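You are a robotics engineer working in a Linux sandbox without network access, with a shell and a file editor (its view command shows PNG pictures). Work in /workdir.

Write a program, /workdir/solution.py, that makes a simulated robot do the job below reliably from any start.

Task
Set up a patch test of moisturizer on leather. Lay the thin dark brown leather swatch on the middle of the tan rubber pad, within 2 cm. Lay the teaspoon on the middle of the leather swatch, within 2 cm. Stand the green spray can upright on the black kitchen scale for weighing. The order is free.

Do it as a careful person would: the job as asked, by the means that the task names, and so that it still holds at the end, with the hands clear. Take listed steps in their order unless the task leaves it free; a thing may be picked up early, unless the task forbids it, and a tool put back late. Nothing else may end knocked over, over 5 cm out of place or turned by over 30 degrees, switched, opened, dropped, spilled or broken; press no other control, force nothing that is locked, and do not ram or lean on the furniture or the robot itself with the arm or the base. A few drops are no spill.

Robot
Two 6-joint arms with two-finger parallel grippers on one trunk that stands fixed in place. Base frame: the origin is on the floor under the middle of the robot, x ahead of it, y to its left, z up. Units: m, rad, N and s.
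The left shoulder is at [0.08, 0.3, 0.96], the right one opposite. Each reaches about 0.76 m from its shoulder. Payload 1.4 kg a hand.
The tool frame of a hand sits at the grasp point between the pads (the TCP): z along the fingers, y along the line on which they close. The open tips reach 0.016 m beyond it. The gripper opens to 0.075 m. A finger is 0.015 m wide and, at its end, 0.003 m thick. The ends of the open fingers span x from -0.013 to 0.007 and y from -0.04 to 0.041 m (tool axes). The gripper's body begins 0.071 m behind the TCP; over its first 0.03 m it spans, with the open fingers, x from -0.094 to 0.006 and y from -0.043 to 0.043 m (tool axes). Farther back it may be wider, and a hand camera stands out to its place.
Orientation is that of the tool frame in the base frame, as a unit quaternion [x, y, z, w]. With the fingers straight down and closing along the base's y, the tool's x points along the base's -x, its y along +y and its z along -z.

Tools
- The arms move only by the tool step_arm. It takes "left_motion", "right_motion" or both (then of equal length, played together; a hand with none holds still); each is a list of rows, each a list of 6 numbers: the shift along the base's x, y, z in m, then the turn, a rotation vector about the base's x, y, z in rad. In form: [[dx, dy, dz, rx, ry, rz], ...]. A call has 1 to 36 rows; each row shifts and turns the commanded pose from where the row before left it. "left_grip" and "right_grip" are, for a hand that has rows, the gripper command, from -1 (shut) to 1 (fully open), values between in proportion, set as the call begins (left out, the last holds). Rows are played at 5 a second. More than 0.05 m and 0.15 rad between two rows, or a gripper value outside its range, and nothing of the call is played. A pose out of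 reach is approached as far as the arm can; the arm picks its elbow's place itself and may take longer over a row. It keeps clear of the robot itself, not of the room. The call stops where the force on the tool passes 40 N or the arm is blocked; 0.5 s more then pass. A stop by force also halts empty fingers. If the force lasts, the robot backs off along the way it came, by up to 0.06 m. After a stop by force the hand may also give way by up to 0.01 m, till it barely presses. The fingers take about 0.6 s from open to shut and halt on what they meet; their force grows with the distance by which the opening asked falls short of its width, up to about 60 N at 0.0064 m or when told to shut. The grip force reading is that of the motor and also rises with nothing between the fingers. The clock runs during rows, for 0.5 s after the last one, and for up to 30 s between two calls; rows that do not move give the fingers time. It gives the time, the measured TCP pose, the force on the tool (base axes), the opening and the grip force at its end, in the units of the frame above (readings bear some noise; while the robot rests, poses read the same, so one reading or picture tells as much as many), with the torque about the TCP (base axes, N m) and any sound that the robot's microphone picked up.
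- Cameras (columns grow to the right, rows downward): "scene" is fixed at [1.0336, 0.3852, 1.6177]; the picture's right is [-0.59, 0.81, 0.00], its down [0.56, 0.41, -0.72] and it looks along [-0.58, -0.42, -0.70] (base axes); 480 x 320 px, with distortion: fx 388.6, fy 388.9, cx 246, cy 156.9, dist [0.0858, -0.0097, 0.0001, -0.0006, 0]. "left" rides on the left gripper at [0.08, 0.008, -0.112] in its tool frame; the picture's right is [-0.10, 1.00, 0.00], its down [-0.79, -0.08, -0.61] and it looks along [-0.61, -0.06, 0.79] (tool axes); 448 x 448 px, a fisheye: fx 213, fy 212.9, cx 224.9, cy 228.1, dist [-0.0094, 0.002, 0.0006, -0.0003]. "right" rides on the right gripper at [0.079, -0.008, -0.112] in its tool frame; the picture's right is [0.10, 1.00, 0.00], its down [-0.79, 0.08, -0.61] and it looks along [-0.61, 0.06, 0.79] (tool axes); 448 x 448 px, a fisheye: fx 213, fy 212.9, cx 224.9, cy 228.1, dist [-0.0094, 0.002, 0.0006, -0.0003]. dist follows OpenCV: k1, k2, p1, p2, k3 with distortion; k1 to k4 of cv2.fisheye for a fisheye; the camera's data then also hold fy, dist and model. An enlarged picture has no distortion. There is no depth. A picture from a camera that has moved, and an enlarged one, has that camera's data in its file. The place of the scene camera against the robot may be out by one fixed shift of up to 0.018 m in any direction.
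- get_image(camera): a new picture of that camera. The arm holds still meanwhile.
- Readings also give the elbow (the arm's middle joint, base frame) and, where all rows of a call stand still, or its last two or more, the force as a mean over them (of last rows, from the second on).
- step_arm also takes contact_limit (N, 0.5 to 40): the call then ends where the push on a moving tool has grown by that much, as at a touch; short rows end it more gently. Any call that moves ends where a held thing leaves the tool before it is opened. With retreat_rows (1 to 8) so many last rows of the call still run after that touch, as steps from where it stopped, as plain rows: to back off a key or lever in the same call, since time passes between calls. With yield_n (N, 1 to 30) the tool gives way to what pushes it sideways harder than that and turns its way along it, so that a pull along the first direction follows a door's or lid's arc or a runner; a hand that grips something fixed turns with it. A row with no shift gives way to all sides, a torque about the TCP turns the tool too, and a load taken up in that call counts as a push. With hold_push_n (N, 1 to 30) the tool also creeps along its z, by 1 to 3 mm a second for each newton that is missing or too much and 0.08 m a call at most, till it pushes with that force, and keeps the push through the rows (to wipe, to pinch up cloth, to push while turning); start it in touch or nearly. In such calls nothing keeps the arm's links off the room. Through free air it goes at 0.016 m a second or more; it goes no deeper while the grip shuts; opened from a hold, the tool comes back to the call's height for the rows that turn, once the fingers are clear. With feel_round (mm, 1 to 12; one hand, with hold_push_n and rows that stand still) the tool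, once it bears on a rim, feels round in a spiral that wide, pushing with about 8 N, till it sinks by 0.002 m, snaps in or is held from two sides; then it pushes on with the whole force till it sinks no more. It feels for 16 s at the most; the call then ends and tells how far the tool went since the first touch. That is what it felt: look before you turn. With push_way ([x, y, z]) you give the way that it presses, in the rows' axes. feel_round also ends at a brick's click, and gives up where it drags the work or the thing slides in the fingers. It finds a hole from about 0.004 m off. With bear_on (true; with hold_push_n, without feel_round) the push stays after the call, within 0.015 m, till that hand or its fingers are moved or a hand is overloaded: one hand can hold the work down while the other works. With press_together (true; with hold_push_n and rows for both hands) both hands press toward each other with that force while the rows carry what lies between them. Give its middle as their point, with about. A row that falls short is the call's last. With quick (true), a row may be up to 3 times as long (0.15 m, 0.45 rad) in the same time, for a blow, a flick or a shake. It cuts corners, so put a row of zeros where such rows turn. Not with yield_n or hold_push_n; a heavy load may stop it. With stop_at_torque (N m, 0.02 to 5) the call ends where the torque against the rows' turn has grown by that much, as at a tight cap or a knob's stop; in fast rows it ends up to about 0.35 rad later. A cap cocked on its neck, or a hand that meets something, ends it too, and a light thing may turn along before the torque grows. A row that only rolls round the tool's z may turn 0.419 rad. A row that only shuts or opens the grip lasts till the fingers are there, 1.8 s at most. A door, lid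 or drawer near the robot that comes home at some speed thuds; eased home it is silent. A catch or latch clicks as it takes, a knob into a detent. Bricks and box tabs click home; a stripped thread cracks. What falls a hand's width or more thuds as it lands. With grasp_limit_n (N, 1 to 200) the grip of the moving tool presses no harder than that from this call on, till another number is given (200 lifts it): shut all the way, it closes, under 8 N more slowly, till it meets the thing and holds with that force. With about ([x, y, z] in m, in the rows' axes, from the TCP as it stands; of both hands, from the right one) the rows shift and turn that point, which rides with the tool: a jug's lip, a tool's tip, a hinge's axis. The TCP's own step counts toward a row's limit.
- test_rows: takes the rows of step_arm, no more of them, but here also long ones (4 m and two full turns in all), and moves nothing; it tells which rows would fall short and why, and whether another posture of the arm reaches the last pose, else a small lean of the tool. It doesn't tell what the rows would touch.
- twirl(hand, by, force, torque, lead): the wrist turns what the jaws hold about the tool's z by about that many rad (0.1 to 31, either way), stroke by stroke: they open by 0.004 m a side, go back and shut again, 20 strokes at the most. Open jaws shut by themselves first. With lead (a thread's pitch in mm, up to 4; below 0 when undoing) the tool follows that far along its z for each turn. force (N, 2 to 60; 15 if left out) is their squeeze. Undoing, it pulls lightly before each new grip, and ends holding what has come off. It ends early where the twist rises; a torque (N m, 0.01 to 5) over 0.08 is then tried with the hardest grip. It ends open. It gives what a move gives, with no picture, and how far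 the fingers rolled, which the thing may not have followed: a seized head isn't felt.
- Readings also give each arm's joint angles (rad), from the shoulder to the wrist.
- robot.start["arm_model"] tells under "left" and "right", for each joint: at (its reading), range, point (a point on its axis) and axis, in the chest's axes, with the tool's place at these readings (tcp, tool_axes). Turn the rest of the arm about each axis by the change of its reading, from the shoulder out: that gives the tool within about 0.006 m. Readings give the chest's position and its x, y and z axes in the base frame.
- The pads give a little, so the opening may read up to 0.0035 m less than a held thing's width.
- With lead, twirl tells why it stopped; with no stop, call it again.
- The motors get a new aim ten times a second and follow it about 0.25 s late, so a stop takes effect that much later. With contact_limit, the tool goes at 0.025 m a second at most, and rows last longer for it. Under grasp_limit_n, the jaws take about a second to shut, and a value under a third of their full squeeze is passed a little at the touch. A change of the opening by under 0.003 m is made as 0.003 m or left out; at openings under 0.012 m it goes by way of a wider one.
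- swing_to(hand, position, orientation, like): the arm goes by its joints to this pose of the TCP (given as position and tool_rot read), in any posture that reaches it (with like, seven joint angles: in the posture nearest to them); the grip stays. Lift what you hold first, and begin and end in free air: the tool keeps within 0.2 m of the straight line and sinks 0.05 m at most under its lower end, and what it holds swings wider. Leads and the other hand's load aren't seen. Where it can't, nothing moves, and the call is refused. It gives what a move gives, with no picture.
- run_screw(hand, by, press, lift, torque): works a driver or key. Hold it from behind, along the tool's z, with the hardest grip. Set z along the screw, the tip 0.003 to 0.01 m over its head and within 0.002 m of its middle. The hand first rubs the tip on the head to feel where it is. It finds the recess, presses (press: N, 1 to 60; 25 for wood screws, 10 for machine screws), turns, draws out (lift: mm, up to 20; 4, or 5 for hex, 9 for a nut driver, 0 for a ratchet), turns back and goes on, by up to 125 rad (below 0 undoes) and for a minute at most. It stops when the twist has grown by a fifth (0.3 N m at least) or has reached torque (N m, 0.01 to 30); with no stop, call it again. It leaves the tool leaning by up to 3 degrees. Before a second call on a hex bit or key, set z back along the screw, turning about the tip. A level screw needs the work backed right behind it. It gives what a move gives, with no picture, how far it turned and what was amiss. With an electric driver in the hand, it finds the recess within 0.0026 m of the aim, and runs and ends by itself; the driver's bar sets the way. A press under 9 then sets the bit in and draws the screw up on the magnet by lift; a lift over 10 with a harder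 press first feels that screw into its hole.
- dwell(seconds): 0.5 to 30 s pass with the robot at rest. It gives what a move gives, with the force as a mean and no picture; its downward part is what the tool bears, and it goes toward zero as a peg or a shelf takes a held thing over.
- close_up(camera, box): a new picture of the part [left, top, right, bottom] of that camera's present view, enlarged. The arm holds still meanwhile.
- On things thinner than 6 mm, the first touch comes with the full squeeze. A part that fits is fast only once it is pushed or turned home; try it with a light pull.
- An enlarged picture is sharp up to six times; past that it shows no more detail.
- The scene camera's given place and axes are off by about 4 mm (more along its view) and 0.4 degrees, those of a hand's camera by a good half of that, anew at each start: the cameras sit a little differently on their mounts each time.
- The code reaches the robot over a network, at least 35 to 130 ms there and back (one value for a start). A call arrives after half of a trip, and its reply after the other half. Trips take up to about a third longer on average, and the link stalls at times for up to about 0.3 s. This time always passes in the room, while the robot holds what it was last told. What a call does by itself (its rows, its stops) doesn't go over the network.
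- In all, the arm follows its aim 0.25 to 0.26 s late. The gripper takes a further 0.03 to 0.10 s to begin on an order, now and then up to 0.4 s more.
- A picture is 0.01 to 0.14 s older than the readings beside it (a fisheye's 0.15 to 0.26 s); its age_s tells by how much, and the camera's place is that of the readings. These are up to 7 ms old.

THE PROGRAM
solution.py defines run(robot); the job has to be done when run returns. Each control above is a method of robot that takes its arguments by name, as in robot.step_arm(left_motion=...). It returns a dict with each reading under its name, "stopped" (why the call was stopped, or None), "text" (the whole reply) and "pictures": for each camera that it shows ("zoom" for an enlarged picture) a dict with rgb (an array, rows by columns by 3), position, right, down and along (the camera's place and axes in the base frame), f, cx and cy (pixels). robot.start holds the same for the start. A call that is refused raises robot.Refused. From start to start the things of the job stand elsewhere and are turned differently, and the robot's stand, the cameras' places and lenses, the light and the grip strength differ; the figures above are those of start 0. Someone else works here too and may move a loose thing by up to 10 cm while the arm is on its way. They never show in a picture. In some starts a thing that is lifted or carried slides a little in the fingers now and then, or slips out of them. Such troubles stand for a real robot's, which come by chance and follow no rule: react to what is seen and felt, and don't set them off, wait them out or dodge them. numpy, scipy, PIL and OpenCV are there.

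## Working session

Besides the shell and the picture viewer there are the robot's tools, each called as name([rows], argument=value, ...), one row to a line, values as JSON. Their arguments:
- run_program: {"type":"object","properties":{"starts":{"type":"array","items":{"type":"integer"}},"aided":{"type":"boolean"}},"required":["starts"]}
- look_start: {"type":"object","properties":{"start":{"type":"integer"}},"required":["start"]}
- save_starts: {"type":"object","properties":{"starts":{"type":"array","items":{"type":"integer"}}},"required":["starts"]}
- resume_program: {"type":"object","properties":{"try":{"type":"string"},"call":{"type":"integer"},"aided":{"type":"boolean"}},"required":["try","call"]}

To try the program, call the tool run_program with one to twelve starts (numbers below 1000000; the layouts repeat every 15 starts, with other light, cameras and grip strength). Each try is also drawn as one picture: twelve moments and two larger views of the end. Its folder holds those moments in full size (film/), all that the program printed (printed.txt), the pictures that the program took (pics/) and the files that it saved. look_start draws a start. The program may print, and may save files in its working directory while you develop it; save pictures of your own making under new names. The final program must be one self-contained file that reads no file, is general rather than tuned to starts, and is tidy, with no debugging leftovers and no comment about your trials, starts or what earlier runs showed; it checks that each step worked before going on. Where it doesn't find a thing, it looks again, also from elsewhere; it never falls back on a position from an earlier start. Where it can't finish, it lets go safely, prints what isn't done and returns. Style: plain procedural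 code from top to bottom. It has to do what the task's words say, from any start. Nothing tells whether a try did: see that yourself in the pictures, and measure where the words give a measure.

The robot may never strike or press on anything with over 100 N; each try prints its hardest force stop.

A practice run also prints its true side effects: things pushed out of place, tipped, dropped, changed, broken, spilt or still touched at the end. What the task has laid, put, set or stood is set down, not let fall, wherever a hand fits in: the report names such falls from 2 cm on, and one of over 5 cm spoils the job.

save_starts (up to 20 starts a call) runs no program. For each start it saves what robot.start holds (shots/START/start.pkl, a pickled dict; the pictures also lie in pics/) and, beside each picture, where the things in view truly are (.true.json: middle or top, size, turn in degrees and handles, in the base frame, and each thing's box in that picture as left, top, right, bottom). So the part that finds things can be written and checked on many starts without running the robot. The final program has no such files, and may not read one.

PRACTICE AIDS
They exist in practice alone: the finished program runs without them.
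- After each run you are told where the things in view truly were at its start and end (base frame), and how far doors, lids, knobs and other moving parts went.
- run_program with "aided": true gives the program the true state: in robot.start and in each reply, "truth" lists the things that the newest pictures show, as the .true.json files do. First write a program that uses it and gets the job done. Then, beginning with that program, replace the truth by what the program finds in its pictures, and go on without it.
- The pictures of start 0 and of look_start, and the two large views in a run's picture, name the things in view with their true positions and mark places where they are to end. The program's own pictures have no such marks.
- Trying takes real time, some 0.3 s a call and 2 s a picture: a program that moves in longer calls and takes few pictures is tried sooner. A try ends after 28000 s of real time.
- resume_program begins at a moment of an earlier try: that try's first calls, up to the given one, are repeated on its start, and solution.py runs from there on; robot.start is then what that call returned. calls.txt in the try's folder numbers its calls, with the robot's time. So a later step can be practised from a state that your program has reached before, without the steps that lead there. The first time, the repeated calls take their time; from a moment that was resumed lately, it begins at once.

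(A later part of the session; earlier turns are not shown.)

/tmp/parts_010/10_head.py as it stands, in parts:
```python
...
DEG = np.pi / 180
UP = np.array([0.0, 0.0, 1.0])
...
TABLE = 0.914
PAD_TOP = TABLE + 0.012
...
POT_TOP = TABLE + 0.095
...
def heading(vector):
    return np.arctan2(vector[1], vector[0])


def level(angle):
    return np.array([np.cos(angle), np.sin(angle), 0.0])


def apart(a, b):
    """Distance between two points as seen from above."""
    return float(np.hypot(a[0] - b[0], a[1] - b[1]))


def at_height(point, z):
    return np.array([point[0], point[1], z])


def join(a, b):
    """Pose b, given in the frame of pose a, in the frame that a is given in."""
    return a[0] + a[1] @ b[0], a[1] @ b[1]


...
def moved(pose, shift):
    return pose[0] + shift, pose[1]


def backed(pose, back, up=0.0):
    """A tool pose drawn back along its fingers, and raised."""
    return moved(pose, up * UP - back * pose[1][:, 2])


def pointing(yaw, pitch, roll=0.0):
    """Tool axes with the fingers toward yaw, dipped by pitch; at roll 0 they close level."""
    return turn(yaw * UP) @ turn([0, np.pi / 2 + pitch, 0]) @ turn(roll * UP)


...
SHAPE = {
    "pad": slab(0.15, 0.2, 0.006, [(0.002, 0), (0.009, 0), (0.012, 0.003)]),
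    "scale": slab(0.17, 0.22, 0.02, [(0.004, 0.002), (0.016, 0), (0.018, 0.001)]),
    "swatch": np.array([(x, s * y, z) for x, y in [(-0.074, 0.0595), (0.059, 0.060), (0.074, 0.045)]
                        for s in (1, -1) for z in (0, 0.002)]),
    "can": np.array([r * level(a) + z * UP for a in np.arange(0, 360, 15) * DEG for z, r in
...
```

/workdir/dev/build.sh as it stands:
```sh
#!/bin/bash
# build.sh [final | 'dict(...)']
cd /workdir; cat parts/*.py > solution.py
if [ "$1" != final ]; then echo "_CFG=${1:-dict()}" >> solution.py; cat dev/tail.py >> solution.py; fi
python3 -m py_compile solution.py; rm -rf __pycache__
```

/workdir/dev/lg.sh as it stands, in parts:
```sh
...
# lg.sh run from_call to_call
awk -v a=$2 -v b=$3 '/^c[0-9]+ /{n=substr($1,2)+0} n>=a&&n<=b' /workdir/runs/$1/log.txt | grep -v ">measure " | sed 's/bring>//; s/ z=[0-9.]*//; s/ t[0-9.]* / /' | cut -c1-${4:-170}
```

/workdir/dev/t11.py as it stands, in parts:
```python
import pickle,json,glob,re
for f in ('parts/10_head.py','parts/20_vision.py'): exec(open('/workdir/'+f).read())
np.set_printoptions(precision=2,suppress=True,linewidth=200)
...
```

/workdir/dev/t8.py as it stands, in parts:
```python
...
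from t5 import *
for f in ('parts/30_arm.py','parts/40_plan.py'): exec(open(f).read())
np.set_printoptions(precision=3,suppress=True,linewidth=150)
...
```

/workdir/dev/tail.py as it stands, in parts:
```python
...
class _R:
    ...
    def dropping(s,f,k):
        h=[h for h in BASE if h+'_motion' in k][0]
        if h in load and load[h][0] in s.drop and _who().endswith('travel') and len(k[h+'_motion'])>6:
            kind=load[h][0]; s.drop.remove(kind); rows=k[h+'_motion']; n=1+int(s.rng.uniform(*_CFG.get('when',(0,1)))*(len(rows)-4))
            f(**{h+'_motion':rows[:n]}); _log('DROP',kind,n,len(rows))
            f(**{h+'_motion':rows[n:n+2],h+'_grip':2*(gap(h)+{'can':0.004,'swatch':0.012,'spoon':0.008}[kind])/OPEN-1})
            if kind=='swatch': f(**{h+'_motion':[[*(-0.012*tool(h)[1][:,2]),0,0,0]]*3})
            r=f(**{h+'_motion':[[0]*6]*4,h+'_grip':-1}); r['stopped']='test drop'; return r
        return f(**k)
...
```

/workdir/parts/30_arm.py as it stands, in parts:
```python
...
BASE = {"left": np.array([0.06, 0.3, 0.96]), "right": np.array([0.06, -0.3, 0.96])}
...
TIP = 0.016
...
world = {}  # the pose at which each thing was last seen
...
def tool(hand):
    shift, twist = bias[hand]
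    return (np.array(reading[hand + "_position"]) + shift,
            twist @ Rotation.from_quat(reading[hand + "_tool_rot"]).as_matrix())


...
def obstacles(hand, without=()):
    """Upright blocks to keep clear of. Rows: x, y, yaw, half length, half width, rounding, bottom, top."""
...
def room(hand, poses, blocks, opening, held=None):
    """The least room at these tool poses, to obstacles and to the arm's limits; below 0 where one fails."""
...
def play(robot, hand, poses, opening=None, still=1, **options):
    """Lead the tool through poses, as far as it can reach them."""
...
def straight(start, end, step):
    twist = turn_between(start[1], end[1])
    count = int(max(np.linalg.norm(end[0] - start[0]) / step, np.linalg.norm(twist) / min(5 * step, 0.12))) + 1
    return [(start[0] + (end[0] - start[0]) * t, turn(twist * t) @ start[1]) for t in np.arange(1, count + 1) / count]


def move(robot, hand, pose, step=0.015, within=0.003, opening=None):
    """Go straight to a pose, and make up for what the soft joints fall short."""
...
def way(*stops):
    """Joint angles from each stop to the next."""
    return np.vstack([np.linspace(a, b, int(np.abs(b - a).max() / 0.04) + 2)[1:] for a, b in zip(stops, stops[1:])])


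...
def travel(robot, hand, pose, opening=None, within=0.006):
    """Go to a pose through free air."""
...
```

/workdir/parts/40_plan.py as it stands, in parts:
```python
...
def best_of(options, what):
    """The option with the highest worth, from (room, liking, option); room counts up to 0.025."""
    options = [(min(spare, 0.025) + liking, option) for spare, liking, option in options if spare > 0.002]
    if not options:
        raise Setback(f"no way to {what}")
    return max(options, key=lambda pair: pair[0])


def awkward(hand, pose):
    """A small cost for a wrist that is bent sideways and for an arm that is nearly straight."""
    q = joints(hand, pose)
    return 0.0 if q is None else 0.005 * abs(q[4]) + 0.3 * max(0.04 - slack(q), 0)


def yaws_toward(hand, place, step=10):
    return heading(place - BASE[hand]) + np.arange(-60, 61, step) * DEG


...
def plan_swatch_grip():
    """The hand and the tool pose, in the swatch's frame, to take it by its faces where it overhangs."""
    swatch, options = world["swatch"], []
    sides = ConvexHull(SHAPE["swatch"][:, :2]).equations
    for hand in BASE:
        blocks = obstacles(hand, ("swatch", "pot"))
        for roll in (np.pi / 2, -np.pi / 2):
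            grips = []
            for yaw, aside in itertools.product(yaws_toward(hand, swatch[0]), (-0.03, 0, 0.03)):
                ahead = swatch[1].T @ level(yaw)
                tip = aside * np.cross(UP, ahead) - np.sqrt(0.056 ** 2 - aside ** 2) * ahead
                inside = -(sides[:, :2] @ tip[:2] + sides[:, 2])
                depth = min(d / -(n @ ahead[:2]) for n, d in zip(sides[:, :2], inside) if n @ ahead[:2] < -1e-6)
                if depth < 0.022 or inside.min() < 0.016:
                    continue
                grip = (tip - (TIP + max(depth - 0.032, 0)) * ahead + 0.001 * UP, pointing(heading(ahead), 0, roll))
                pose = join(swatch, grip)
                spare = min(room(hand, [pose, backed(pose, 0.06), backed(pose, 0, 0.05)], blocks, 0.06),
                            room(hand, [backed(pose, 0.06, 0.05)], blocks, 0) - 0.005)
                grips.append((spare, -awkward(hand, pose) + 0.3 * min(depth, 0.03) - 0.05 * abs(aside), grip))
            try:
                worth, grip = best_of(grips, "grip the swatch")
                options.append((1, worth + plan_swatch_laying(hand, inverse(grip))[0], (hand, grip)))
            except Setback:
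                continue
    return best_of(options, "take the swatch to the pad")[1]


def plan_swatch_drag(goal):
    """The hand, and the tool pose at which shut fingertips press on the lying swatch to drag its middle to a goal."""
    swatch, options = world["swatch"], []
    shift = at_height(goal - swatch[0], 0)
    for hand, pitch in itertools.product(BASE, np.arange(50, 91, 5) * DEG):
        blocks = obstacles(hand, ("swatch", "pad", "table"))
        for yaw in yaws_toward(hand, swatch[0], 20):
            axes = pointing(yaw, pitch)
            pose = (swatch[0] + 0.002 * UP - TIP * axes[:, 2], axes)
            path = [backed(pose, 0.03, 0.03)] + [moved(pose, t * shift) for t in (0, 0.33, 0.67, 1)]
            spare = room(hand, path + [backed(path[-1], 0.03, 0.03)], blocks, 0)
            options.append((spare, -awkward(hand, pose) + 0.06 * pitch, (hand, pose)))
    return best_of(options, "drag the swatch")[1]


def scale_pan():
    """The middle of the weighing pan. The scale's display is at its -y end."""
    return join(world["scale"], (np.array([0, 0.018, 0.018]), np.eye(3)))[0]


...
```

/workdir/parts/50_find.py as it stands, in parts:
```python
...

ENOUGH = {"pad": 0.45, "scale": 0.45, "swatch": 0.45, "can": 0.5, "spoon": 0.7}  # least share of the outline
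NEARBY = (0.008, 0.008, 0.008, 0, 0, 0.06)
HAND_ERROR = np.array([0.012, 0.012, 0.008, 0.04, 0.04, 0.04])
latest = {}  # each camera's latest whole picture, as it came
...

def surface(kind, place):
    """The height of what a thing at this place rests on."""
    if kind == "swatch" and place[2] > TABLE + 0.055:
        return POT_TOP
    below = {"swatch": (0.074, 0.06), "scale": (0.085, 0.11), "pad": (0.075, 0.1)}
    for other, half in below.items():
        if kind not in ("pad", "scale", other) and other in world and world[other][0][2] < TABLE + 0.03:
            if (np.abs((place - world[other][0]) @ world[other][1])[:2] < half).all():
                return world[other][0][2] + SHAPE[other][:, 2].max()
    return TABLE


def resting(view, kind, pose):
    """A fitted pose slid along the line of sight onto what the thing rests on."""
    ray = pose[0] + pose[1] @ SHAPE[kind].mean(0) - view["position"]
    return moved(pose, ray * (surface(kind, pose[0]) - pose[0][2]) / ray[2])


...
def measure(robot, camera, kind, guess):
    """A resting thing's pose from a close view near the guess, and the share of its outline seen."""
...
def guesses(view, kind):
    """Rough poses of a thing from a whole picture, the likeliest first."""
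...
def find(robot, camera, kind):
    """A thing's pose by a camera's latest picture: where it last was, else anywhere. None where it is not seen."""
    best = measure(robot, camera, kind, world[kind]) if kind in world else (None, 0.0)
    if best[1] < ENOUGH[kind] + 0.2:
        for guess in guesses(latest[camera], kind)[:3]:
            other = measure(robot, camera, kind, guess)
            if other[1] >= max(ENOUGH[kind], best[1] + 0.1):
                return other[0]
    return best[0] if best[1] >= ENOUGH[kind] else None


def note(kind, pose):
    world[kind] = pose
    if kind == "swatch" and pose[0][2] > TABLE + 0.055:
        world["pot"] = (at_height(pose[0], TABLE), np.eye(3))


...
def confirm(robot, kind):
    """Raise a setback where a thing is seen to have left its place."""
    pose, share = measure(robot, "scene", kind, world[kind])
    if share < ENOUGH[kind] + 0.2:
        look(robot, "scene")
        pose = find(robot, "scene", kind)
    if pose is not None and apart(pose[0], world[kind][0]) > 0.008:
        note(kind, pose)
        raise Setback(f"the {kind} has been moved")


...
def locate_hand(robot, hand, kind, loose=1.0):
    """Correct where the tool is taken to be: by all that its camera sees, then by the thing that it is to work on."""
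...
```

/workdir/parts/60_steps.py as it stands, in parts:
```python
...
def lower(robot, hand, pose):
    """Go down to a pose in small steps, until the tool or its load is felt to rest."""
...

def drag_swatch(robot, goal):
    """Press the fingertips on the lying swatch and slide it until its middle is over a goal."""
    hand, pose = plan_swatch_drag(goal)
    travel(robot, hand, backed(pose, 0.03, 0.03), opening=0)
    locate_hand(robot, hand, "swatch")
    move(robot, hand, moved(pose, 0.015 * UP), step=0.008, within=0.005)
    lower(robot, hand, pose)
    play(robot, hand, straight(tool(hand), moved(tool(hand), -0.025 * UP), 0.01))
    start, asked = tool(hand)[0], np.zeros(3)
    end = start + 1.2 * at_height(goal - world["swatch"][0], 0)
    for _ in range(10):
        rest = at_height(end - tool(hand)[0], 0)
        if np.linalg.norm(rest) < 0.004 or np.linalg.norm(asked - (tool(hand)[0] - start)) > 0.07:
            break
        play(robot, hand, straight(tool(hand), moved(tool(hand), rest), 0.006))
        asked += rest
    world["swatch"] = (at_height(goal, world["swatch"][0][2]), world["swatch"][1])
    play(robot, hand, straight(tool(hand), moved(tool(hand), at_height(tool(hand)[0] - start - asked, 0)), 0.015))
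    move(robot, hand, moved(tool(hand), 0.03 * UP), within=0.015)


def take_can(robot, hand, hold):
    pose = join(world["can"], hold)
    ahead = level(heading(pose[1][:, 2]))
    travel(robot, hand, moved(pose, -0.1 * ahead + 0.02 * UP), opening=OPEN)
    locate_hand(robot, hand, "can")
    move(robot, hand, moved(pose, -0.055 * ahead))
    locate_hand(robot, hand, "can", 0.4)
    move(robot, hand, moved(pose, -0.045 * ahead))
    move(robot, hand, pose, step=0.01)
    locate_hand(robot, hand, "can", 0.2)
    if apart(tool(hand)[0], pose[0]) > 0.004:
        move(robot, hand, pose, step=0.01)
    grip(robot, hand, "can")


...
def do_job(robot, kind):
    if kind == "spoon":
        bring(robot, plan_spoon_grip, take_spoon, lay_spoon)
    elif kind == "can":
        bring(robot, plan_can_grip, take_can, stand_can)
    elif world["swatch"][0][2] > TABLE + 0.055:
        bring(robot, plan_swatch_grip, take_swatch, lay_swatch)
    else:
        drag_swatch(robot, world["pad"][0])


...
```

View /workdir/dev/m.png

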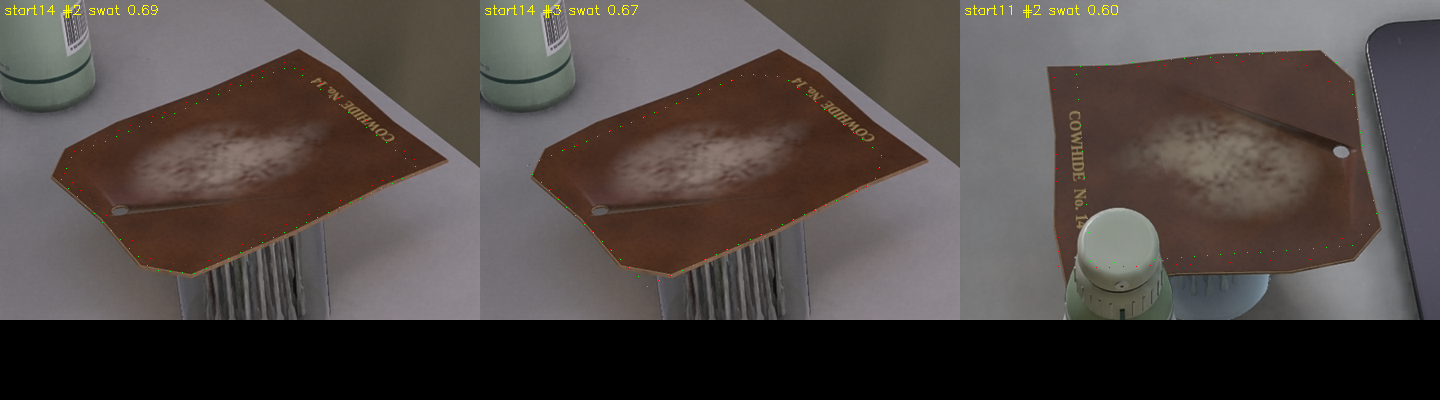

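```bash
cd /workdir && python3 - <<'E'
def sub(f,a,b,n=1):
    s=open(f).read(); assert s.count(a)>=1,(f,a); open(f,'w').write(s.replace(a,b) if n==0 else s.replace(a,b,n))
def cut(f,a,b,new):
    s=open(f).read(); i=s.index(a); j=s.index(b,i); open(f,'w').write(s[:i]+new+s[j:])
H,A,P,F,S='parts/10_head.py','parts/30_arm.py','parts/40_plan.py','parts/50_find.py','parts/60_steps.py'
sub(F,'''ENOUGH = {"pad": 0.45, "scale": 0.45, "swatch": 0.45, "can": 0.5, "spoon": 0.7}  # least share of the outline
''','''# The share of a thing's outline that has to be seen, and the share at which no other place is tried.
ENOUGH = {"pad": 0.45, "scale": 0.45, "swatch": 0.45, "can": 0.5, "spoon": 0.7}
SURE = {"pad": 0.65, "scale": 0.65, "swatch": 0.8, "can": 0.7, "spoon": 0.9}
''')
cut(F,'    best = measure(robot, camera, kind, world[kind]) if','def note(','''    pose, share = measure(robot, camera, kind, world[kind]) if kind in world else (None, 0.0)
    to_beat = share + 0.1
    for guess in guesses(latest[camera], kind)[:3] if share < SURE[kind] else []:
        other = measure(robot, camera, kind, guess)
        if other[1] > to_beat:
            pose, share = other
            to_beat = share
        if share >= SURE[kind]:
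            break
    return pose if share >= ENOUGH[kind] else None


''')
sub(F,'if share < ENOUGH[kind] + 0.2:\n        look','if share < SURE[kind]:\n        look')
cut(F,'def surface(','def resting(','''def surface(kind, pose):
    """The height of what a thing at this pose rests on; the mean, where it lies across an edge."""
    if kind == "swatch" and pose[0][2] > TABLE + 0.055:
        return POT_TOP
    for other in {"swatch": ("pad", "scale"), "can": ("swatch", "pad", "scale"), "spoon": ("swatch", "pad", "scale")}.get(kind, ()):
        if other in world and world[other][0][2] < TABLE + 0.03:
            top = world[other][0][2] + SHAPE[other][:, 2].max()
            if outside(other, pose[0]) < 0:
                return top
            if kind != "can" and overlap(kind, pose, other) > 0.003:
                return (top + TABLE) / 2 + 0.002
    return TABLE


''')
sub(F,'surface(kind, pose[0])','surface(kind, pose)')
sub(P,'''def awkward(''','''def outside(kind, places):
    """How far places lie beyond a flat thing's outline, as seen from above; below 0 within it."""
    sides = ConvexHull(SHAPE[kind][:, :2]).equations
    return ((np.asarray(places) - world[kind][0]) @ world[kind][1][:, :2] @ sides[:, :2].T + sides[:, 2]).max(-1)


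def overlap(kind, pose, other):
    """How far a thing at this pose reaches over another."""
    points = SHAPE[kind] @ pose[1].T + pose[0]
    return -outside(other, np.linspace(points[:, None], points, 6)).min()


def run_to(kind, start, direction, limit, beyond):
    """How far it is along a line until one is this far beyond a thing's outline, or back within that."""
    steps = np.arange(0, limit, 0.001)
    out = outside(kind, start + steps[:, None] * direction) > beyond
    return min(steps[out != out[0]], default=limit)


def awkward(''')
cut(P,'def plan_swatch_drag(','def scale_pan(','''def swatch_strokes(goal):
    """Ways for a fingertip to slide the lying swatch toward a goal: (what it gains, where it lands, its stroke).

    It pushes the rear edge, on the pad or up to the pad, or else drags on top, where it slips part of the way.
    """
    middle, length = world["swatch"][0], apart(goal, world["swatch"][0])
    ahead = at_height(goal - middle, 0) / length
    strokes = [(min(0.2 * length, 0.01), middle - 0.025 * ahead + 0.002 * UP, min(1.8 * length, 0.07) * ahead)]
    for aside in (0, 0.012, -0.012, 0.024, -0.024):
        start = middle + aside * np.cross(UP, ahead)
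        start -= run_to("swatch", start, -ahead, 0.15, 0.014) * ahead
        if outside("pad", start) < -0.002:
            strokes.append((length - 0.3 * abs(aside), at_height(start, PAD_TOP), (length + 0.008) * ahead))
        elif outside("pad", start) > 0.012:
            run = run_to("pad", start, ahead, min(length, 0.09) + 0.008, 0.006)
            strokes.append((run - 0.008 - 0.5 * abs(aside), at_height(start, TABLE), run * ahead))
    return strokes


def plan_swatch_slide(goal):
    """The hand, the tool pose at which its shut fingertips land, and their stroke, to slide the swatch."""
    options = []
    for (gain, start, stroke), hand in itertools.product(swatch_strokes(goal), BASE):
        blocks = obstacles(hand, ("swatch", "pad", "table"))
        for pitch, yaw in itertools.product(np.arange(45, 91, 7.5) * DEG, yaws_toward(hand, start, 20)):
            axes = pointing(yaw, pitch)
            pose = (start - TIP * axes[:, 2], axes)
            path = [moved(pose, t * stroke) for t in (0, 0.33, 0.67, 1)]
            spare = room(hand, path + [backed(pose, 0.03, 0.03), moved(path[-1], 0.03 * UP)], blocks, 0)
            options.append((spare, 2 * gain + 0.03 * pitch - awkward(hand, pose), (hand, pose, stroke)))
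    return best_of(options, "slide the swatch")[1]


''')
cut(P,'''                ahead = swatch[1].T @ level(yaw)''','''                pose = join(swatch, grip)''','''                ahead = swatch[1].T @ level(yaw)
                tip = aside * np.cross(UP, ahead) - np.sqrt(0.056 ** 2 - aside ** 2) * ahead
                place = swatch[0] + swatch[1] @ tip
                depth = run_to("swatch", place, -level(yaw), 0.1, 0)
                if depth < 0.022 or outside("swatch", place) > -0.016:
                    continue
                grip = (tip - (TIP + max(depth - 0.032, 0)) * ahead + 0.001 * UP, pointing(heading(ahead), 0, roll))
''')
sub(P,'''    sides = ConvexHull(SHAPE["swatch"][:, :2]).equations
    for hand in BASE:''','''    for hand in BASE:''')
cut(S,'def drag_swatch(','def take_can(','''def slide_swatch(robot, goal):
    """Slide the lying swatch toward a goal with the fingertips."""
    hand, pose, stroke = plan_swatch_slide(goal)
    travel(robot, hand, backed(pose, 0.03, 0.03), opening=0)
    locate_hand(robot, hand, "swatch")
    move(robot, hand, moved(pose, 0.022 * UP), step=0.008, within=0.005)
    lower(robot, hand, pose)
    if abs(tool(hand)[0][2] - pose[0][2]) < 0.009:
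        if outside("swatch", pose[0] + TIP * pose[1][:, 2]) < 0:
            play(robot, hand, straight(tool(hand), moved(tool(hand), -0.025 * UP), 0.01))
        start, asked = tool(hand)[0], np.zeros(3)
        for _ in range(10):
            rest = at_height(pose[0] + stroke - tool(hand)[0], 0)
            if rest @ stroke < 0.003 * np.linalg.norm(stroke) or apart(asked, tool(hand)[0] - start) > 0.07:
                break
            rest *= min(0.8, 0.03 / np.linalg.norm(rest))
            play(robot, hand, straight(tool(hand), moved(tool(hand), rest), 0.006))
            asked += rest
        # The arm is sprung by as much as it trails; that is taken back before the fingers lift.
        play(robot, hand, straight(tool(hand), moved(tool(hand), at_height(tool(hand)[0] - start - asked, 0)), 0.015))
    move(robot, hand, moved(tool(hand), 0.035 * UP), within=0.015)


''')
sub(S,'drag_swatch(robot, world["pad"][0])','slide_swatch(robot, world["pad"][0])')
sub('dev/tail.py',"'swatch':0.012","'swatch':0.07")
sub('dev/tail.py',"            if kind=='swatch': f(**{h+'_motion':[[*(-0.012*tool(h)[1][:,2]),0,0,0]]*3})\n","")
E
dev/build.sh "dict(stop=['can'],drop=['swatch'],when=(0.15,0.75))"; python3 dev/t8.py | cut -c1-75
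cat > dev/jobs.sh <<'E'
#!/bin/bash
# jobs.sh RUN kind : jobs, prints and the true pose of one thing before each
for d in /workdir/runs/$1*; do echo "== $(basename $d)"; grep "JOB\|PRINT\|DROP\|Error\|TRUE $2" $d/log.txt | sed "s/{.*\('$2': '[^']*'\).*/\1/" | cut -c1-130 | awk '/TRUE/{l=$0;next}{if(l)print l;l="";print}END{if(l)print l}'; done
E
chmod +x dev/jobs.sh
```

```text
0: sw left [-0.061  0.041] yaw -34 camR lay -13 w0.021 | can right yaw 6 pi
1: sw left [-0.058  0.049] yaw -41 camR lay -21 w0.022 | can right yaw -6 p
2: sw left [-0.061  0.045] yaw -36 camR lay -24 w0.023 | can right yaw 2 pi
3: sw right [-0.061 -0.039] yaw 33 camR lay 41 w0.024 | can right yaw 3 pit
4: sw left [-0.061  0.045] yaw -36 camR lay -36 w0.021 | can right yaw -2 p
5: sw right [-0.052 -0.05 ] yaw 44 camL lay 41 w0.023 | can right yaw -5 pi
6: sw left [-0.061  0.045] yaw -36 camR lay -39 w0.019 | can right yaw 1 pi
7: sw left [-0.061  0.045] yaw -36 camR lay -37 w0.023 | can right yaw -13 
8: sw left [-0.058  0.049] yaw -41 camR lay -18 w0.024 | can right yaw -9 p
9: sw left [-0.06  0.05] yaw -39 camL lay -18 w0.023 | can right yaw -0 pit
10: sw left [-0.061  0.041] yaw -34 camL lay -31 w0.024 | can right yaw 4 p
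11: sw left [-0.058  0.049] yaw -41 camL lay -29 w0.023 | can right yaw 2 p
12: sw left [-0.061  0.041] yaw -34 camR lay -1 w0.022 | can right yaw -3 p
13: sw left [-0.053  0.049] yaw -43 camR lay -32 w0.022 | can right yaw 17 
14: sw left [-0.054  0.049] yaw -42 camR lay -27 w0.023 | can right yaw -23
```

run_program(starts=[1,3,9,11,13,14], aided=true)

```text
start 1: the program ran to its end; ended at 60 s after 54 calls; force stops 0; side effects: none; picture: runs/016_start1/film.png
truly, at the start (base frame, m): dry leather swatch middle [0.61, -0.17, 1.01], turned -90.0 degrees; silicone swatch pad middle [0.549, 0.004, 0.92], turned -38.0 degrees; teaspoon middle [0.533, 0.32, 0.921], turned 0.0 degrees; aloe moisturizer spray middle [0.683, -0.366, 1.009], turned 10.0 degrees; kitchen scale pan top [0.782, -0.132, 0.932], turned 0.0 degrees; cotton bud pot middle [0.61, -0.17, 0.961], turned -90.0 degrees; aloe spray collar middle [0.683, -0.366, 1.111], turned to 0.0 degrees (shut 0.0, open 35.0); aloe spray button middle [0.683, -0.366, 1.126], slid to -0.0 (shut 0.0, open 0.004); kitchen scale middle [0.782, -0.15, 0.923], turned 0.0 degrees; kitchen scale tare button middle [0.837, -0.236, 0.933], slid to -0.0 (shut 0.0, open 0.002)
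truly, at the end (base frame, m): dry leather swatch middle [0.547, 0.004, 0.927], turned -74.0 degrees; silicone swatch pad middle [0.549, 0.004, 0.92], turned -38.0 degrees; teaspoon middle [0.533, 0.32, 0.921], turned 0.0 degrees; aloe moisturizer spray middle [0.683, -0.366, 1.009], turned 10.0 degrees; kitchen scale pan top [0.782, -0.132, 0.932], turned 0.0 degrees; cotton bud pot middle [0.61, -0.17, 0.962], turned -90.0 degrees; aloe spray collar middle [0.683, -0.366, 1.111], turned to 0.0 degrees (shut 0.0, open 35.0); aloe spray button middle [0.683, -0.366, 1.126], slid to -0.0 (shut 0.0, open 0.004)
truly, parts that move: aloe spray collar turns from 0 (shut) to 35 (open) degrees: 0 at the start, 0 to 0 on the way, 0 at the end; aloe spray button slides from 0 (shut) to 4 (open) mm: -0 at the start, -0 to -0 on the way, -0 at the end; kitchen scale tare button slides from 0 (shut) to 2 (open) mm: -0 at the start, -0 to -0 on the way, -0 at the end
the left arm was stopped: test drop

start 3: the program ran to its end; ended at 220 s after 176 calls; force stops 0; side effects: none; picture: runs/016_start3/film.png
truly, at the start (base frame, m): dry leather swatch middle [0.61, -0.07, 1.01], turned -90.0 degrees; silicone swatch pad middle [0.54, 0.117, 0.92], turned -82.0 degrees; teaspoon middle [0.561, 0.407, 0.921], turned 0.0 degrees; aloe moisturizer spray middle [0.561, -0.272, 1.009], turned 38.0 degrees; kitchen scale pan top [0.751, -0.032, 0.932], turned 0.0 degrees; aloe spray collar middle [0.561, -0.272, 1.111], turned to 0.0 degrees (shut 0.0, open 35.0); aloe spray button middle [0.561, -0.272, 1.126], slid to -0.0 (shut 0.0, open 0.004); cotton bud pot middle [0.61, -0.07, 0.961], turned -90.0 degrees
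truly, at the end (base frame, m): dry leather swatch middle [0.498, 0.06, 0.927], turned -81.0 degrees; silicone swatch pad middle [0.54, 0.117, 0.92], turned -82.0 degrees; teaspoon middle [0.561, 0.407, 0.921], turned 0.0 degrees; aloe moisturizer spray middle [0.561, -0.272, 1.009], turned 38.0 degrees; kitchen scale pan top [0.751, -0.032, 0.932], turned 0.0 degrees; aloe spray collar middle [0.561, -0.272, 1.111], turned to 0.0 degrees (shut 0.0, open 35.0); aloe spray button middle [0.561, -0.272, 1.126], slid to -0.0 (shut 0.0, open 0.004)
truly, parts that move: aloe spray collar turns from 0 (shut) to 35 (open) degrees: 0 at the start, 0 to 0 on the way, 0 at the end; aloe spray button slides from 0 (shut) to 4 (open) mm: -0 at the start, -0 to -0 on the way, -0 at the end; kitchen scale tare button slides from 0 (shut) to 2 (open) mm: -0 at the start, -0 to -0 on the way, -0 at the end
the swatch has slipped out of the right hand
the left hand feels nothing to rest on
the right hand feels nothing to rest on
the right hand feels nothing to rest on
the right hand feels nothing to rest on
the right hand feels nothing to rest on

start 9: the program ran to its end; ended at 212 s after 195 calls; force stops 0; side effects: none; picture: runs/016_start9/film.png
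truly, at the start (base frame, m): dry leather swatch middle [0.51, -0.07, 1.01], turned -90.0 degrees; silicone swatch pad middle [0.512, 0.235, 0.92], turned -67.0 degrees; teaspoon middle [0.44, 0.449, 0.921], turned 0.0 degrees; aloe moisturizer spray middle [0.569, -0.302, 1.009], turned -76.0 degrees; kitchen scale pan top [0.73, 0.011, 0.932], turned 0.0 degrees; aloe spray collar middle [0.569, -0.302, 1.111], turned to 0.0 degrees (shut 0.0, open 35.0); aloe spray button middle [0.569, -0.302, 1.126], slid to -0.0 (shut 0.0, open 0.004); cotton bud pot middle [0.51, -0.07, 0.961], turned -90.0 degrees
truly, at the end (base frame, m): dry leather swatch middle [0.511, 0.238, 0.927], turned -66.0 degrees; silicone swatch pad middle [0.541, 0.249, 0.92], turned -65.0 degrees; teaspoon middle [0.44, 0.449, 0.921], turned 0.0 degrees; aloe moisturizer spray middle [0.569, -0.302, 1.009], turned -76.0 degrees; kitchen scale pan top [0.73, 0.011, 0.932], turned 0.0 degrees; aloe spray collar middle [0.569, -0.302, 1.111], turned to 0.0 degrees (shut 0.0, open 35.0); aloe spray button middle [0.569, -0.302, 1.126], slid to -0.0 (shut 0.0, open 0.004); cotton bud pot middle [0.51, -0.07, 0.962], turned -90.0 degrees
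truly, parts that move: aloe spray collar turns from 0 (shut) to 35 (open) degrees: 0 at the start, 0 to 0 on the way, 0 at the end; aloe spray button slides from 0 (shut) to 4 (open) mm: -0 at the start, -0 to -0 on the way, -0 at the end; kitchen scale tare button slides from 0 (shut) to 2 (open) mm: -0 at the start, -0 to -0 on the way, -0 at the end
the swatch has slipped out of the left hand

start 11: the program ran to its end; ended at 70 s after 97 calls; force stops 0; side effects: none; picture: runs/016_start11/film.png
truly, at the start (base frame, m): dry leather swatch middle [0.61, -0.17, 1.01], turned -90.0 degrees; silicone swatch pad middle [0.552, 0.13, 0.92], turned 92.0 degrees; teaspoon middle [0.526, 0.309, 0.921], turned 0.0 degrees; aloe moisturizer spray middle [0.559, -0.279, 1.009], turned 1.0 degrees; kitchen scale pan top [0.796, -0.132, 0.932], turned 0.0 degrees; cotton bud pot middle [0.61, -0.17, 0.961], turned -90.0 degrees; aloe spray collar middle [0.559, -0.279, 1.111], turned to 0.0 degrees (shut 0.0, open 35.0); aloe spray button middle [0.559, -0.279, 1.126], slid to -0.0 (shut 0.0, open 0.004); envelope middle [0.845, 0.285, 0.914], its own corners [[0.755, 0.38, 0.914], [0.837, 0.154, 0.917], [0.935, 0.19, 0.917], [0.853, 0.416, 0.914]], 100% lying open
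truly, at the end (base frame, m): dry leather swatch middle [0.688, 0.072, 0.923], turned -85.0 degrees; silicone swatch pad middle [0.552, 0.13, 0.92], turned 92.0 degrees; teaspoon middle [0.526, 0.309, 0.921], turned 0.0 degrees; aloe moisturizer spray middle [0.559, -0.279, 1.009], turned 1.0 degrees; kitchen scale pan top [0.796, -0.132, 0.932], turned 0.0 degrees; aloe spray collar middle [0.559, -0.279, 1.111], turned to 0.0 degrees (shut 0.0, open 35.0); aloe spray button middle [0.559, -0.279, 1.126], slid to -0.0 (shut 0.0, open 0.004); cotton bud pot middle [0.61, -0.17, 0.962], turned -90.0 degrees
truly, parts that move: aloe spray collar turns from 0 (shut) to 35 (open) degrees: 0 at the start, 0 to 0 on the way, 0 at the end; aloe spray button slides from 0 (shut) to 4 (open) mm: -0 at the start, -0 to -0 on the way, -0 at the end; kitchen scale tare button slides from 0 (shut) to 2 (open) mm: -0 at the start, -0 to -0 on the way, -0 at the end
the swatch has slipped out of the left hand
no way to slide the swatch
no way to slide the swatch
no way to slide the swatch
no way to slide the swatch
no way to slide the swatch
no way to slide the swatch

start 13: the program ran to its end; ended at 253 s after 209 calls; force stops 0; side effects: leather swatch was dropped, not set down; dry leather swatch was let fall 15 cm into its place; picture: runs/016_start13/film.png
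truly, at the start (base frame, m): dry leather swatch middle [0.46, -0.07, 1.01], turned -90.0 degrees; silicone swatch pad middle [0.455, 0.137, 0.92], turned 102.0 degrees; teaspoon middle [0.459, 0.371, 0.921], turned 0.0 degrees; aloe moisturizer spray middle [0.41, -0.192, 1.009], turned -149.0 degrees; kitchen scale pan top [0.68, -0.065, 0.932], turned 0.0 degrees; aloe spray collar middle [0.41, -0.192, 1.111], turned to 0.0 degrees (shut 0.0, open 35.0); aloe spray button middle [0.41, -0.192, 1.126], slid to -0.0 (shut 0.0, open 0.004); cotton bud pot middle [0.46, -0.07, 0.961], turned -90.0 degrees; envelope middle [0.695, 0.385, 0.914], its own corners [[0.605, 0.48, 0.914], [0.687, 0.254, 0.917], [0.785, 0.29, 0.917], [0.703, 0.516, 0.914]], 100% lying open
truly, at the end (base frame, m): dry leather swatch middle [0.361, 0.06, 0.926], turned -36.0 degrees; silicone swatch pad middle [0.455, 0.137, 0.92], turned 101.0 degrees; teaspoon middle [0.459, 0.371, 0.921], turned 0.0 degrees; aloe moisturizer spray middle [0.41, -0.192, 1.009], turned -149.0 degrees; kitchen scale pan top [0.68, -0.065, 0.932], turned 0.0 degrees; aloe spray collar middle [0.41, -0.192, 1.111], turned to 0.0 degrees (shut 0.0, open 35.0); aloe spray button middle [0.41, -0.192, 1.126], slid to -0.0 (shut 0.0, open 0.004); cotton bud pot middle [0.46, -0.07, 0.962], turned -90.0 degrees
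truly, parts that move: aloe spray collar turns from 0 (shut) to 35 (open) degrees: 0 at the start, 0 to 0 on the way, 0 at the end; aloe spray button slides from 0 (shut) to 4 (open) mm: -0 at the start, -0 to -0 on the way, -0 at the end; kitchen scale tare button slides from 0 (shut) to 2 (open) mm: -0 at the start, -0 to -0 on the way, -0 at the end
the swatch has slipped out of the left hand
the left hand feels nothing to rest on
the left hand feels nothing to rest on
the left hand feels nothing to rest on
the left hand feels nothing to rest on
the left hand feels nothing to rest on
the left hand feels nothing to rest on

start 14: the program ran to its end; ended at 67 s after 55 calls; force stops 0; side effects: none; picture: runs/016_start14/film.png
truly, at the start (base frame, m): dry leather swatch middle [0.46, -0.22, 1.01], turned -90.0 degrees; silicone swatch pad middle [0.466, -0.006, 0.92], turned 126.0 degrees; teaspoon middle [0.483, 0.19, 0.921], turned 0.0 degrees; aloe moisturizer spray middle [0.444, -0.46, 1.009], turned 70.0 degrees; kitchen scale pan top [0.68, -0.231, 0.932], turned 0.0 degrees; aloe spray collar middle [0.444, -0.46, 1.111], turned to 0.0 degrees (shut 0.0, open 35.0); aloe spray button middle [0.444, -0.46, 1.126], slid to -0.0 (shut 0.0, open 0.004); cotton bud pot middle [0.46, -0.22, 0.961], turned -90.0 degrees; envelope middle [0.695, 0.235, 0.914], its own corners [[0.605, 0.33, 0.914], [0.687, 0.104, 0.917], [0.785, 0.14, 0.917], [0.703, 0.366, 0.914]], 100% lying open
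truly, at the end (base frame, m): dry leather swatch middle [0.458, -0.017, 0.927], turned -79.0 degrees; silicone swatch pad middle [0.466, -0.006, 0.92], turned 126.0 degrees; teaspoon middle [0.483, 0.19, 0.921], turned 0.0 degrees; aloe moisturizer spray middle [0.444, -0.46, 1.009], turned 70.0 degrees; kitchen scale pan top [0.68, -0.231, 0.932], turned 0.0 degrees; aloe spray collar middle [0.444, -0.46, 1.111], turned to 0.0 degrees (shut 0.0, open 35.0); aloe spray button middle [0.444, -0.46, 1.126], slid to -0.0 (shut 0.0, open 0.004); cotton bud pot middle [0.46, -0.22, 0.962], turned -90.0 degrees; kitchen scale middle [0.68, -0.249, 0.923], turned 0.0 degrees; envelope middle [0.695, 0.235, 0.914], its own corners [[0.605, 0.33, 0.914], [0.687, 0.104, 0.917], [0.785, 0.14, 0.917], [0.703, 0.366, 0.914]], 100% lying open
truly, parts that move: aloe spray collar turns from 0 (shut) to 35 (open) degrees: 0 at the start, 0 to 0 on the way, 0 at the end; aloe spray button slides from 0 (shut) to 4 (open) mm: -0 at the start, -0 to -0 on the way, -0 at the end; kitchen scale tare button slides from 0 (shut) to 2 (open) mm: -0 at the start, -0 to -0 on the way, -0 at the end
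the swatch has slipped out of the left hand
```

```bash
cd /workdir && dev/jobs.sh 016 swatch | awk '!s[$0]++'
```

```text
== 016_start1
    TRUE swatch [0.61, -0.17, 1.01] -90.0 0 [1.009, 1.011]
JOB swatch 'swatch': '[620 -160 1009]'
    TRUE swatch [0.611, -0.172, 1.05] -90.0 0 [1.048, 1.051]
DROP swatch 4 19
    TRUE swatch [0.583, -0.115, 1.078] -89.0 4 [1.071, 1.085]
PRINT the left arm was stopped: test drop
    TRUE swatch [0.547, 0.004, 0.927] -74.0 0 [0.926, 0.928]
JOB can 'swatch': '[557 14 926]'
== 016_start11
JOB swatch 'swatch': '[618 -157 1009]'
    TRUE swatch [0.612, -0.172, 1.047] -90.0 1 [1.044, 1.049]
DROP swatch 14 28
    TRUE swatch [0.688, 0.072, 0.923] -85.0 6 [0.914, 0.933]
PRINT the swatch has slipped out of the left hand
JOB swatch 'swatch': '[695 86 922]'
PRINT no way to slide the swatch
JOB can 'swatch': '[695 86 922]'
== 016_start13
    TRUE swatch [0.46, -0.07, 1.01] -90.0 0 [1.009, 1.011]
JOB swatch 'swatch': '[456 -76 1009]'
    TRUE swatch [0.46, -0.071, 1.047] -90.0 1 [1.044, 1.05]
DROP swatch 4 15
    TRUE swatch [0.361, 0.06, 0.926] -36.0 9 [0.91, 0.942]
JOB swatch 'swatch': '[358 55 926]'
PRINT the left hand feels nothing to rest on
JOB swatch 'swatch': '[359 53 922]'
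JOB swatch 'swatch': '[359 54 922]'
JOB can 'swatch': '[359 53 922]'
== 016_start14
    TRUE swatch [0.46, -0.22, 1.01] -90.0 0 [1.009, 1.011]
JOB swatch 'swatch': '[475 -216 1009]'
    TRUE swatch [0.461, -0.221, 1.046] -90.0 0 [1.045, 1.048]
DROP swatch 9 23
    TRUE swatch [0.477, -0.043, 0.927] -89.0 0 [0.926, 0.928]
JOB swatch 'swatch': '[492 -40 926]'
    TRUE swatch [0.458, -0.017, 0.927] -79.0 0 [0.926, 0.928]
JOB can 'swatch': '[473 -15 926]'
== 016_start3
    TRUE swatch [0.61, -0.07, 1.01] -90.0 0 [1.009, 1.011]
JOB swatch 'swatch': '[618 -57 1009]'
    TRUE swatch [0.611, -0.069, 1.047] -90.0 0 [1.046, 1.049]
DROP swatch 8 21
    TRUE swatch [0.497, -0.02, 0.922] -112.0 5 [0.913, 0.931]
PRINT the swatch has slipped out of the right hand
JOB swatch 'swatch': '[504 -5 922]'
    TRUE swatch [0.497, 0.057, 0.927] -81.0 0 [0.926, 0.928]
JOB swatch 'swatch': '[505 70 926]'
    TRUE swatch [0.498, 0.06, 0.927] -80.0 0 [0.926, 0.928]
JOB swatch 'swatch': '[505 72 926]'
    TRUE swatch [0.498, 0.06, 0.927] -80.0 1 [0.926, 0.929]
PRINT the right hand feels nothing to rest on
    TRUE swatch [0.498, 0.06, 0.929] -80.0 5 [0.923, 0.935]
    TRUE swatch [0.498, 0.06, 0.927] -81.0 0 [0.926, 0.928]
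    TRUE swatch [0.498, 0.06, 0.928] -81.0 3 [0.924, 0.933]
JOB can 'swatch': '[505 72 926]'
== 016_start9
    TRUE swatch [0.51, -0.07, 1.01] -90.0 0 [1.009, 1.011]
JOB swatch 'swatch': '[514 -78 1009]'
    TRUE swatch [0.51, -0.07, 1.046] -90.0 2 [1.042, 1.05]
DROP swatch 13 21
    TRUE swatch [0.489, 0.154, 0.927] -96.0 0 [0.926, 0.928]
JOB swatch 'swatch': '[494 146 926]'
    TRUE swatch [0.478, 0.211, 0.927] -76.0 0 [0.926, 0.928]
JOB swatch 'swatch': '[483 203 926]'
    TRUE swatch [0.492, 0.228, 0.927] -71.0 0 [0.926, 0.928]
JOB swatch 'swatch': '[496 219 926]'
    TRUE swatch [0.492, 0.23, 0.927] -69.0 0 [0.926, 0.928]
JOB swatch 'swatch': '[496 221 926]'
    TRUE swatch [0.502, 0.234, 0.927] -69.0 0 [0.926, 0.928]
JOB swatch 'swatch': '[506 226 926]'
    TRUE swatch [0.505, 0.236, 0.927] -67.0 0 [0.926, 0.928]
JOB swatch 'swatch': '[510 227 926]'
    TRUE swatch [0.511, 0.238, 0.927] -66.0 0 [0.926, 0.928]
JOB can 'swatch': '[515 230 926]'
```

```bash
cd /workdir && awk '/^JOB/{n++} n>=2&&n<=4' runs/016_start9/log.txt | grep -v "measure\|fit#\|park>\|TRUE s[cp]\|TRUE can\|TRUE pot" | sed 's/slide_swatch>//; s/ z=[0-9.]*//; s/ t[0-9.]* / /; s/ gap=.*//; s/, .scale.*.swatch/ swatch/; s/, .pot.*//' | cut -c1-110 | head -70
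```

```text
JOB swatch {'pad': '[517 226 914]' swatch': '[494 146 926]'
c33 travel l n13 d=[183 -268 -91] p=[481 80 992] F=[-9.7, 5.8, -5.2]
c35 move l n7 d=[7 -1 -43] p=[492 73 954] F=[0.1, 0.3, 1.3]
c36 lower l n2 d=[-0 0 -4] p=[492 73 949] F=[-0.4, -0.6, 1.0]
c37 lower l n2 d=[-0 0 -4] p=[492 74 943] F=[1.6, -1.2, 1.4]
c38 lower l n2 d=[-0 -0 -4] p=[492 74 940] F=[1.4, -0.7, 2.3]
c39 lower l n2 d=[-0 0 -4] p=[492 73 936] F=[1.0, 0.4, 1.3]
c40 lower l n2 d=[0 1 -4] p=[492 74 934] F=[3.3, -2.8, 5.6]
c41 lower l n2 d=[-0 -0 -4] p=[492 74 934] F=[4.9, -2.4, 6.9]
c42 lower l n2 d=[-0 0 -4] p=[492 74 934] F=[3.2, -2.3, 8.0]
c43 slide_swatch l n7 d=[8 29 0] p=[493 78 934] F=[1.2, -5.7, 5.7]
c44 slide_swatch l n7 d=[8 29 0] p=[501 96 933] F=[1.6, -5.5, 4.8]
    TRUE swatch [0.488, 0.168, 0.927] -94.0 0 [0.926, 0.928]
c45 slide_swatch l n7 d=[6 29 0] p=[512 123 933] F=[3.0, -6.9, 6.4]
    TRUE swatch [0.483, 0.192, 0.927] -84.0 0 [0.926, 0.928]
c46 slide_swatch l n4 d=[-1 14 0] p=[519 146 933] F=[4.0, -5.4, 6.4]
    TRUE swatch [0.478, 0.21, 0.927] -76.0 0 [0.926, 0.928]
    TRUE pad [0.512, 0.236, 0.92] -67.0 0 [0.913, 0.926]
c47 slide_swatch l n3 d=[5 -29 0] p=[520 143 933] F=[-6.1, 2.4, 2.4]
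    TRUE swatch [0.478, 0.211, 0.927] -76.0 0 [0.926, 0.928]
    TRUE pad [0.512, 0.236, 0.92] -67.0 0 [0.914, 0.926]
c48 move l n4 d=[0 0 35] p=[518 147 957] F=[-2.3, 1.3, -0.6]
c49 move l n3 d=[0 0 43] p=[518 147 999] F=[-6.2, 3.0, -3.4]
JOB swatch {'pad': '[516 227 914]' swatch': '[483 203 926]'
c58 travel l n11 d=[93 -190 -90] p=[398 153 990] F=[-2.1, 2.3, -0.9]
c60 move l n7 d=[5 -5 -39] p=[404 148 956] F=[0.2, 0.6, 1.7]
c61 lower l n2 d=[-0 0 -8] p=[403 147 947] F=[0.1, 0.8, 2.6]
c62 lower l n2 d=[0 1 -4] p=[404 147 944] F=[-0.8, 0.2, 1.4]
c63 lower l n2 d=[-0 0 -4] p=[403 148 940] F=[-0.7, 0.3, 1.7]
c64 lower l n2 d=[0 0 -4] p=[403 148 936] F=[1.1, 0.5, 2.2]
    TRUE swatch [0.478, 0.211, 0.93] -76.0 3 [0.925, 0.934]
c65 lower l n2 d=[0 0 -4] p=[403 148 935] F=[1.4, -0.8, 4.9]
    TRUE swatch [0.477, 0.211, 0.934] -76.0 7 [0.923, 0.945]
c66 lower l n2 d=[0 0 -4] p=[403 148 935] F=[3.3, -1.5, 6.4]
    TRUE swatch [0.477, 0.211, 0.933] -76.0 6 [0.923, 0.944]
c67 lower l n2 d=[0 0 -4] p=[403 148 934] F=[3.6, -1.9, 9.4]
c68 slide_swatch l n5 d=[19 14 0] p=[405 150 934] F=[-6.9, -1.7, 5.6]
    TRUE swatch [0.478, 0.212, 0.933] -76.0 6 [0.923, 0.942]
c69 slide_swatch l n5 d=[17 12 0] p=[408 153 934] F=[-7.8, -3.1, 3.4]
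    TRUE swatch [0.48, 0.214, 0.937] -75.0 9 [0.923, 0.951]
c70 slide_swatch l n4 d=[15 9 0] p=[420 163 934] F=[-9.3, -3.2, 6.5]
    TRUE swatch [0.469, 0.213, 0.97] -72.0 41 [0.915, 1.025]
    TRUE pad [0.513, 0.237, 0.919] -67.0 1 [0.912, 0.926]
c71 slide_swatch l n3 d=[6 2 0] p=[427 168 937] F=[-9.4, -1.7, 5.2]
    TRUE swatch [0.475, 0.218, 0.973] -71.0 42 [0.917, 1.029]
    TRUE pad [0.519, 0.24, 0.919] -66.0 1 [0.911, 0.926]
c72 slide_swatch l n4 d=[-33 -16 0] p=[424 165 934] F=[2.4, -0.5, 8.8]
    TRUE swatch [0.469, 0.216, 0.976] -70.0 48 [0.915, 1.037]
    TRUE pad [0.519, 0.24, 0.92] -66.0 0 [0.913, 0.926]
c73 move l n4 d=[0 0 35] p=[427 168 955] F=[-4.8, 1.8, -1.7]
    TRUE swatch [0.492, 0.228, 0.927] -71.0 0 [0.926, 0.928]
    TRUE pad [0.519, 0.24, 0.92] -66.0 0 [0.914, 0.926]
c74 move l n3 d=[0 0 45] p=[427 168 1000] F=[0.6, 0.2, -0.2]
JOB swatch {'pad': '[524 232 914]' swatch': '[496 219 926]'
c82 travel l n8 d=[104 -158 -91] p=[408 184 992] F=[-5.3, 3.0, -2.5]
c84 move l n6 d=[6 -3 -40] p=[413 184 955] F=[-0.2, 0.8, 2.2]
c85 lower l n2 d=[-0 -0 -4] p=[414 183 951] F=[1.6, 0.6, 1.6]
c86 lower l n2 d=[-1 0 -4] p=[413 184 946] F=[3.4, 0.5, 1.3]
c87 lower l n2 d=[0 -0 -4] p=[414 183 943] F=[0.4, 0.1, 2.2]
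c88 lower l n2 d=[-1 0 -4] p=[413 183 938] F=[1.1, 1.2, 1.6]
c89 lower l n2 d=[0 0 -4] p=[413 183 936] F=[1.2, -0.3, 3.0]
    TRUE swatch [0.492, 0.228, 0.929] -70.0 2 [0.925, 0.933]
c90 lower l n2 d=[0 0 -4] p=[412 183 933] F=[3.5, -2.0, 5.5]
    TRUE swatch [0.488, 0.226, 0.951] -70.0 20 [0.922, 0.979]
    TRUE pad [0.519, 0.24, 0.92] -66.0 0 [0.913, 0.926]
c91 lower l n2 d=[0 0 -4] p=[412 183 933] F=[6.5, -1.6, 9.4]
    TRUE swatch [0.488, 0.226, 0.95] -70.0 19 [0.922, 0.978]
c92 lower l n2 d=[0 0 -4] p=[412 183 933] F=[3.6, -1.5, 9.6]
    TRUE swatch [0.489, 0.226, 0.946] -70.0 16 [0.923, 0.97]
    TRUE pad [0.519, 0.241, 0.92] -66.0 0 [0.913, 0.926]
```

```bash
cd /workdir && cat > dev/ed.py <<'E'
def sub(f,a,b,n=1):
    s=open(f).read(); assert s.count(a)>=1,(f,a); open(f,'w').write(s.replace(a,b) if n==0 else s.replace(a,b,n))
def cut(f,a,b,new):
    s=open(f).read(); i=s.index(a); j=s.index(b,i) if b else len(s); open(f,'w').write(s[:i]+new+s[j:])
H,V,A,P,F,S=['/workdir/parts/'+n for n in ('10_head.py','20_vision.py','30_arm.py','40_plan.py','50_find.py','60_steps.py')]
E
python3 - <<'E'
exec(open('dev/ed.py').read())
cut(P,'def swatch_strokes(','def plan_swatch_slide(','''def swatch_strokes(goal):
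    """Ways for a fingertip to slide the lying swatch toward a goal: (what it gains, where it lands, its stroke).

    It pushes square on a rear edge, on the pad or up to the pad, or else drags on top, where it slips part of the way.
    """
    middle, axes = world["swatch"]
    offset, length = at_height(goal - middle, 0), apart(goal, middle)
    strokes = [(min(0.15 * length, 0.006), middle - 0.025 * offset / length + 0.002 * UP, offset * min(1.8, 0.07 / length))]
    for quarter, aside in itertools.product(range(4), (0, 0.015, -0.015)):
        ahead, need = level(heading(axes[:, 0]) + quarter * np.pi / 2), 0
        edge = middle + aside * np.cross(UP, ahead) - SHAPE["swatch"][:, quarter % 2].max() * ahead
        need = np.clip(offset @ ahead, 0, 0.09)
        if outside("pad", edge - 0.011 * ahead) < -0.002:
            start, stroke = at_height(edge - 0.011 * ahead, PAD_TOP), need + 0.006
        elif outside("pad", edge) > 0.008:
            need = run_to("pad", edge, ahead, need, 0.004)
            start, stroke = at_height(edge - 0.024 * ahead, TABLE), need + 0.017
        else:
            continue
        if need > 0.004:
            strokes.append((length - apart(offset, need * ahead) - 0.1 * abs(aside), start, stroke * ahead))
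    return strokes


''')
sub(P,'ahead, need = level(heading(axes[:, 0]) + quarter * np.pi / 2), 0','ahead = level(heading(axes[:, 0]) + quarter * np.pi / 2)')
cut(S,'    lower(robot, hand, pose)\n    if abs(tool(hand)','        start, asked','''    landing = pose[0] + TIP * pose[1][:, 2]
    if landing[2] < TABLE + 0.001 and outside("pad", world["swatch"][0]) < -0.005:
        move(robot, hand, moved(pose, 0.007 * UP), step=0.008, within=0.003)
    else:
        lower(robot, hand, pose)
    if abs(tool(hand)[0][2] - pose[0][2] - 0.003) < 0.009:
        if outside("swatch", landing) < 0:
            play(robot, hand, straight(tool(hand), moved(tool(hand), -0.025 * UP), 0.01))
''')
E
dev/build.sh
```

```text
(no output)
```

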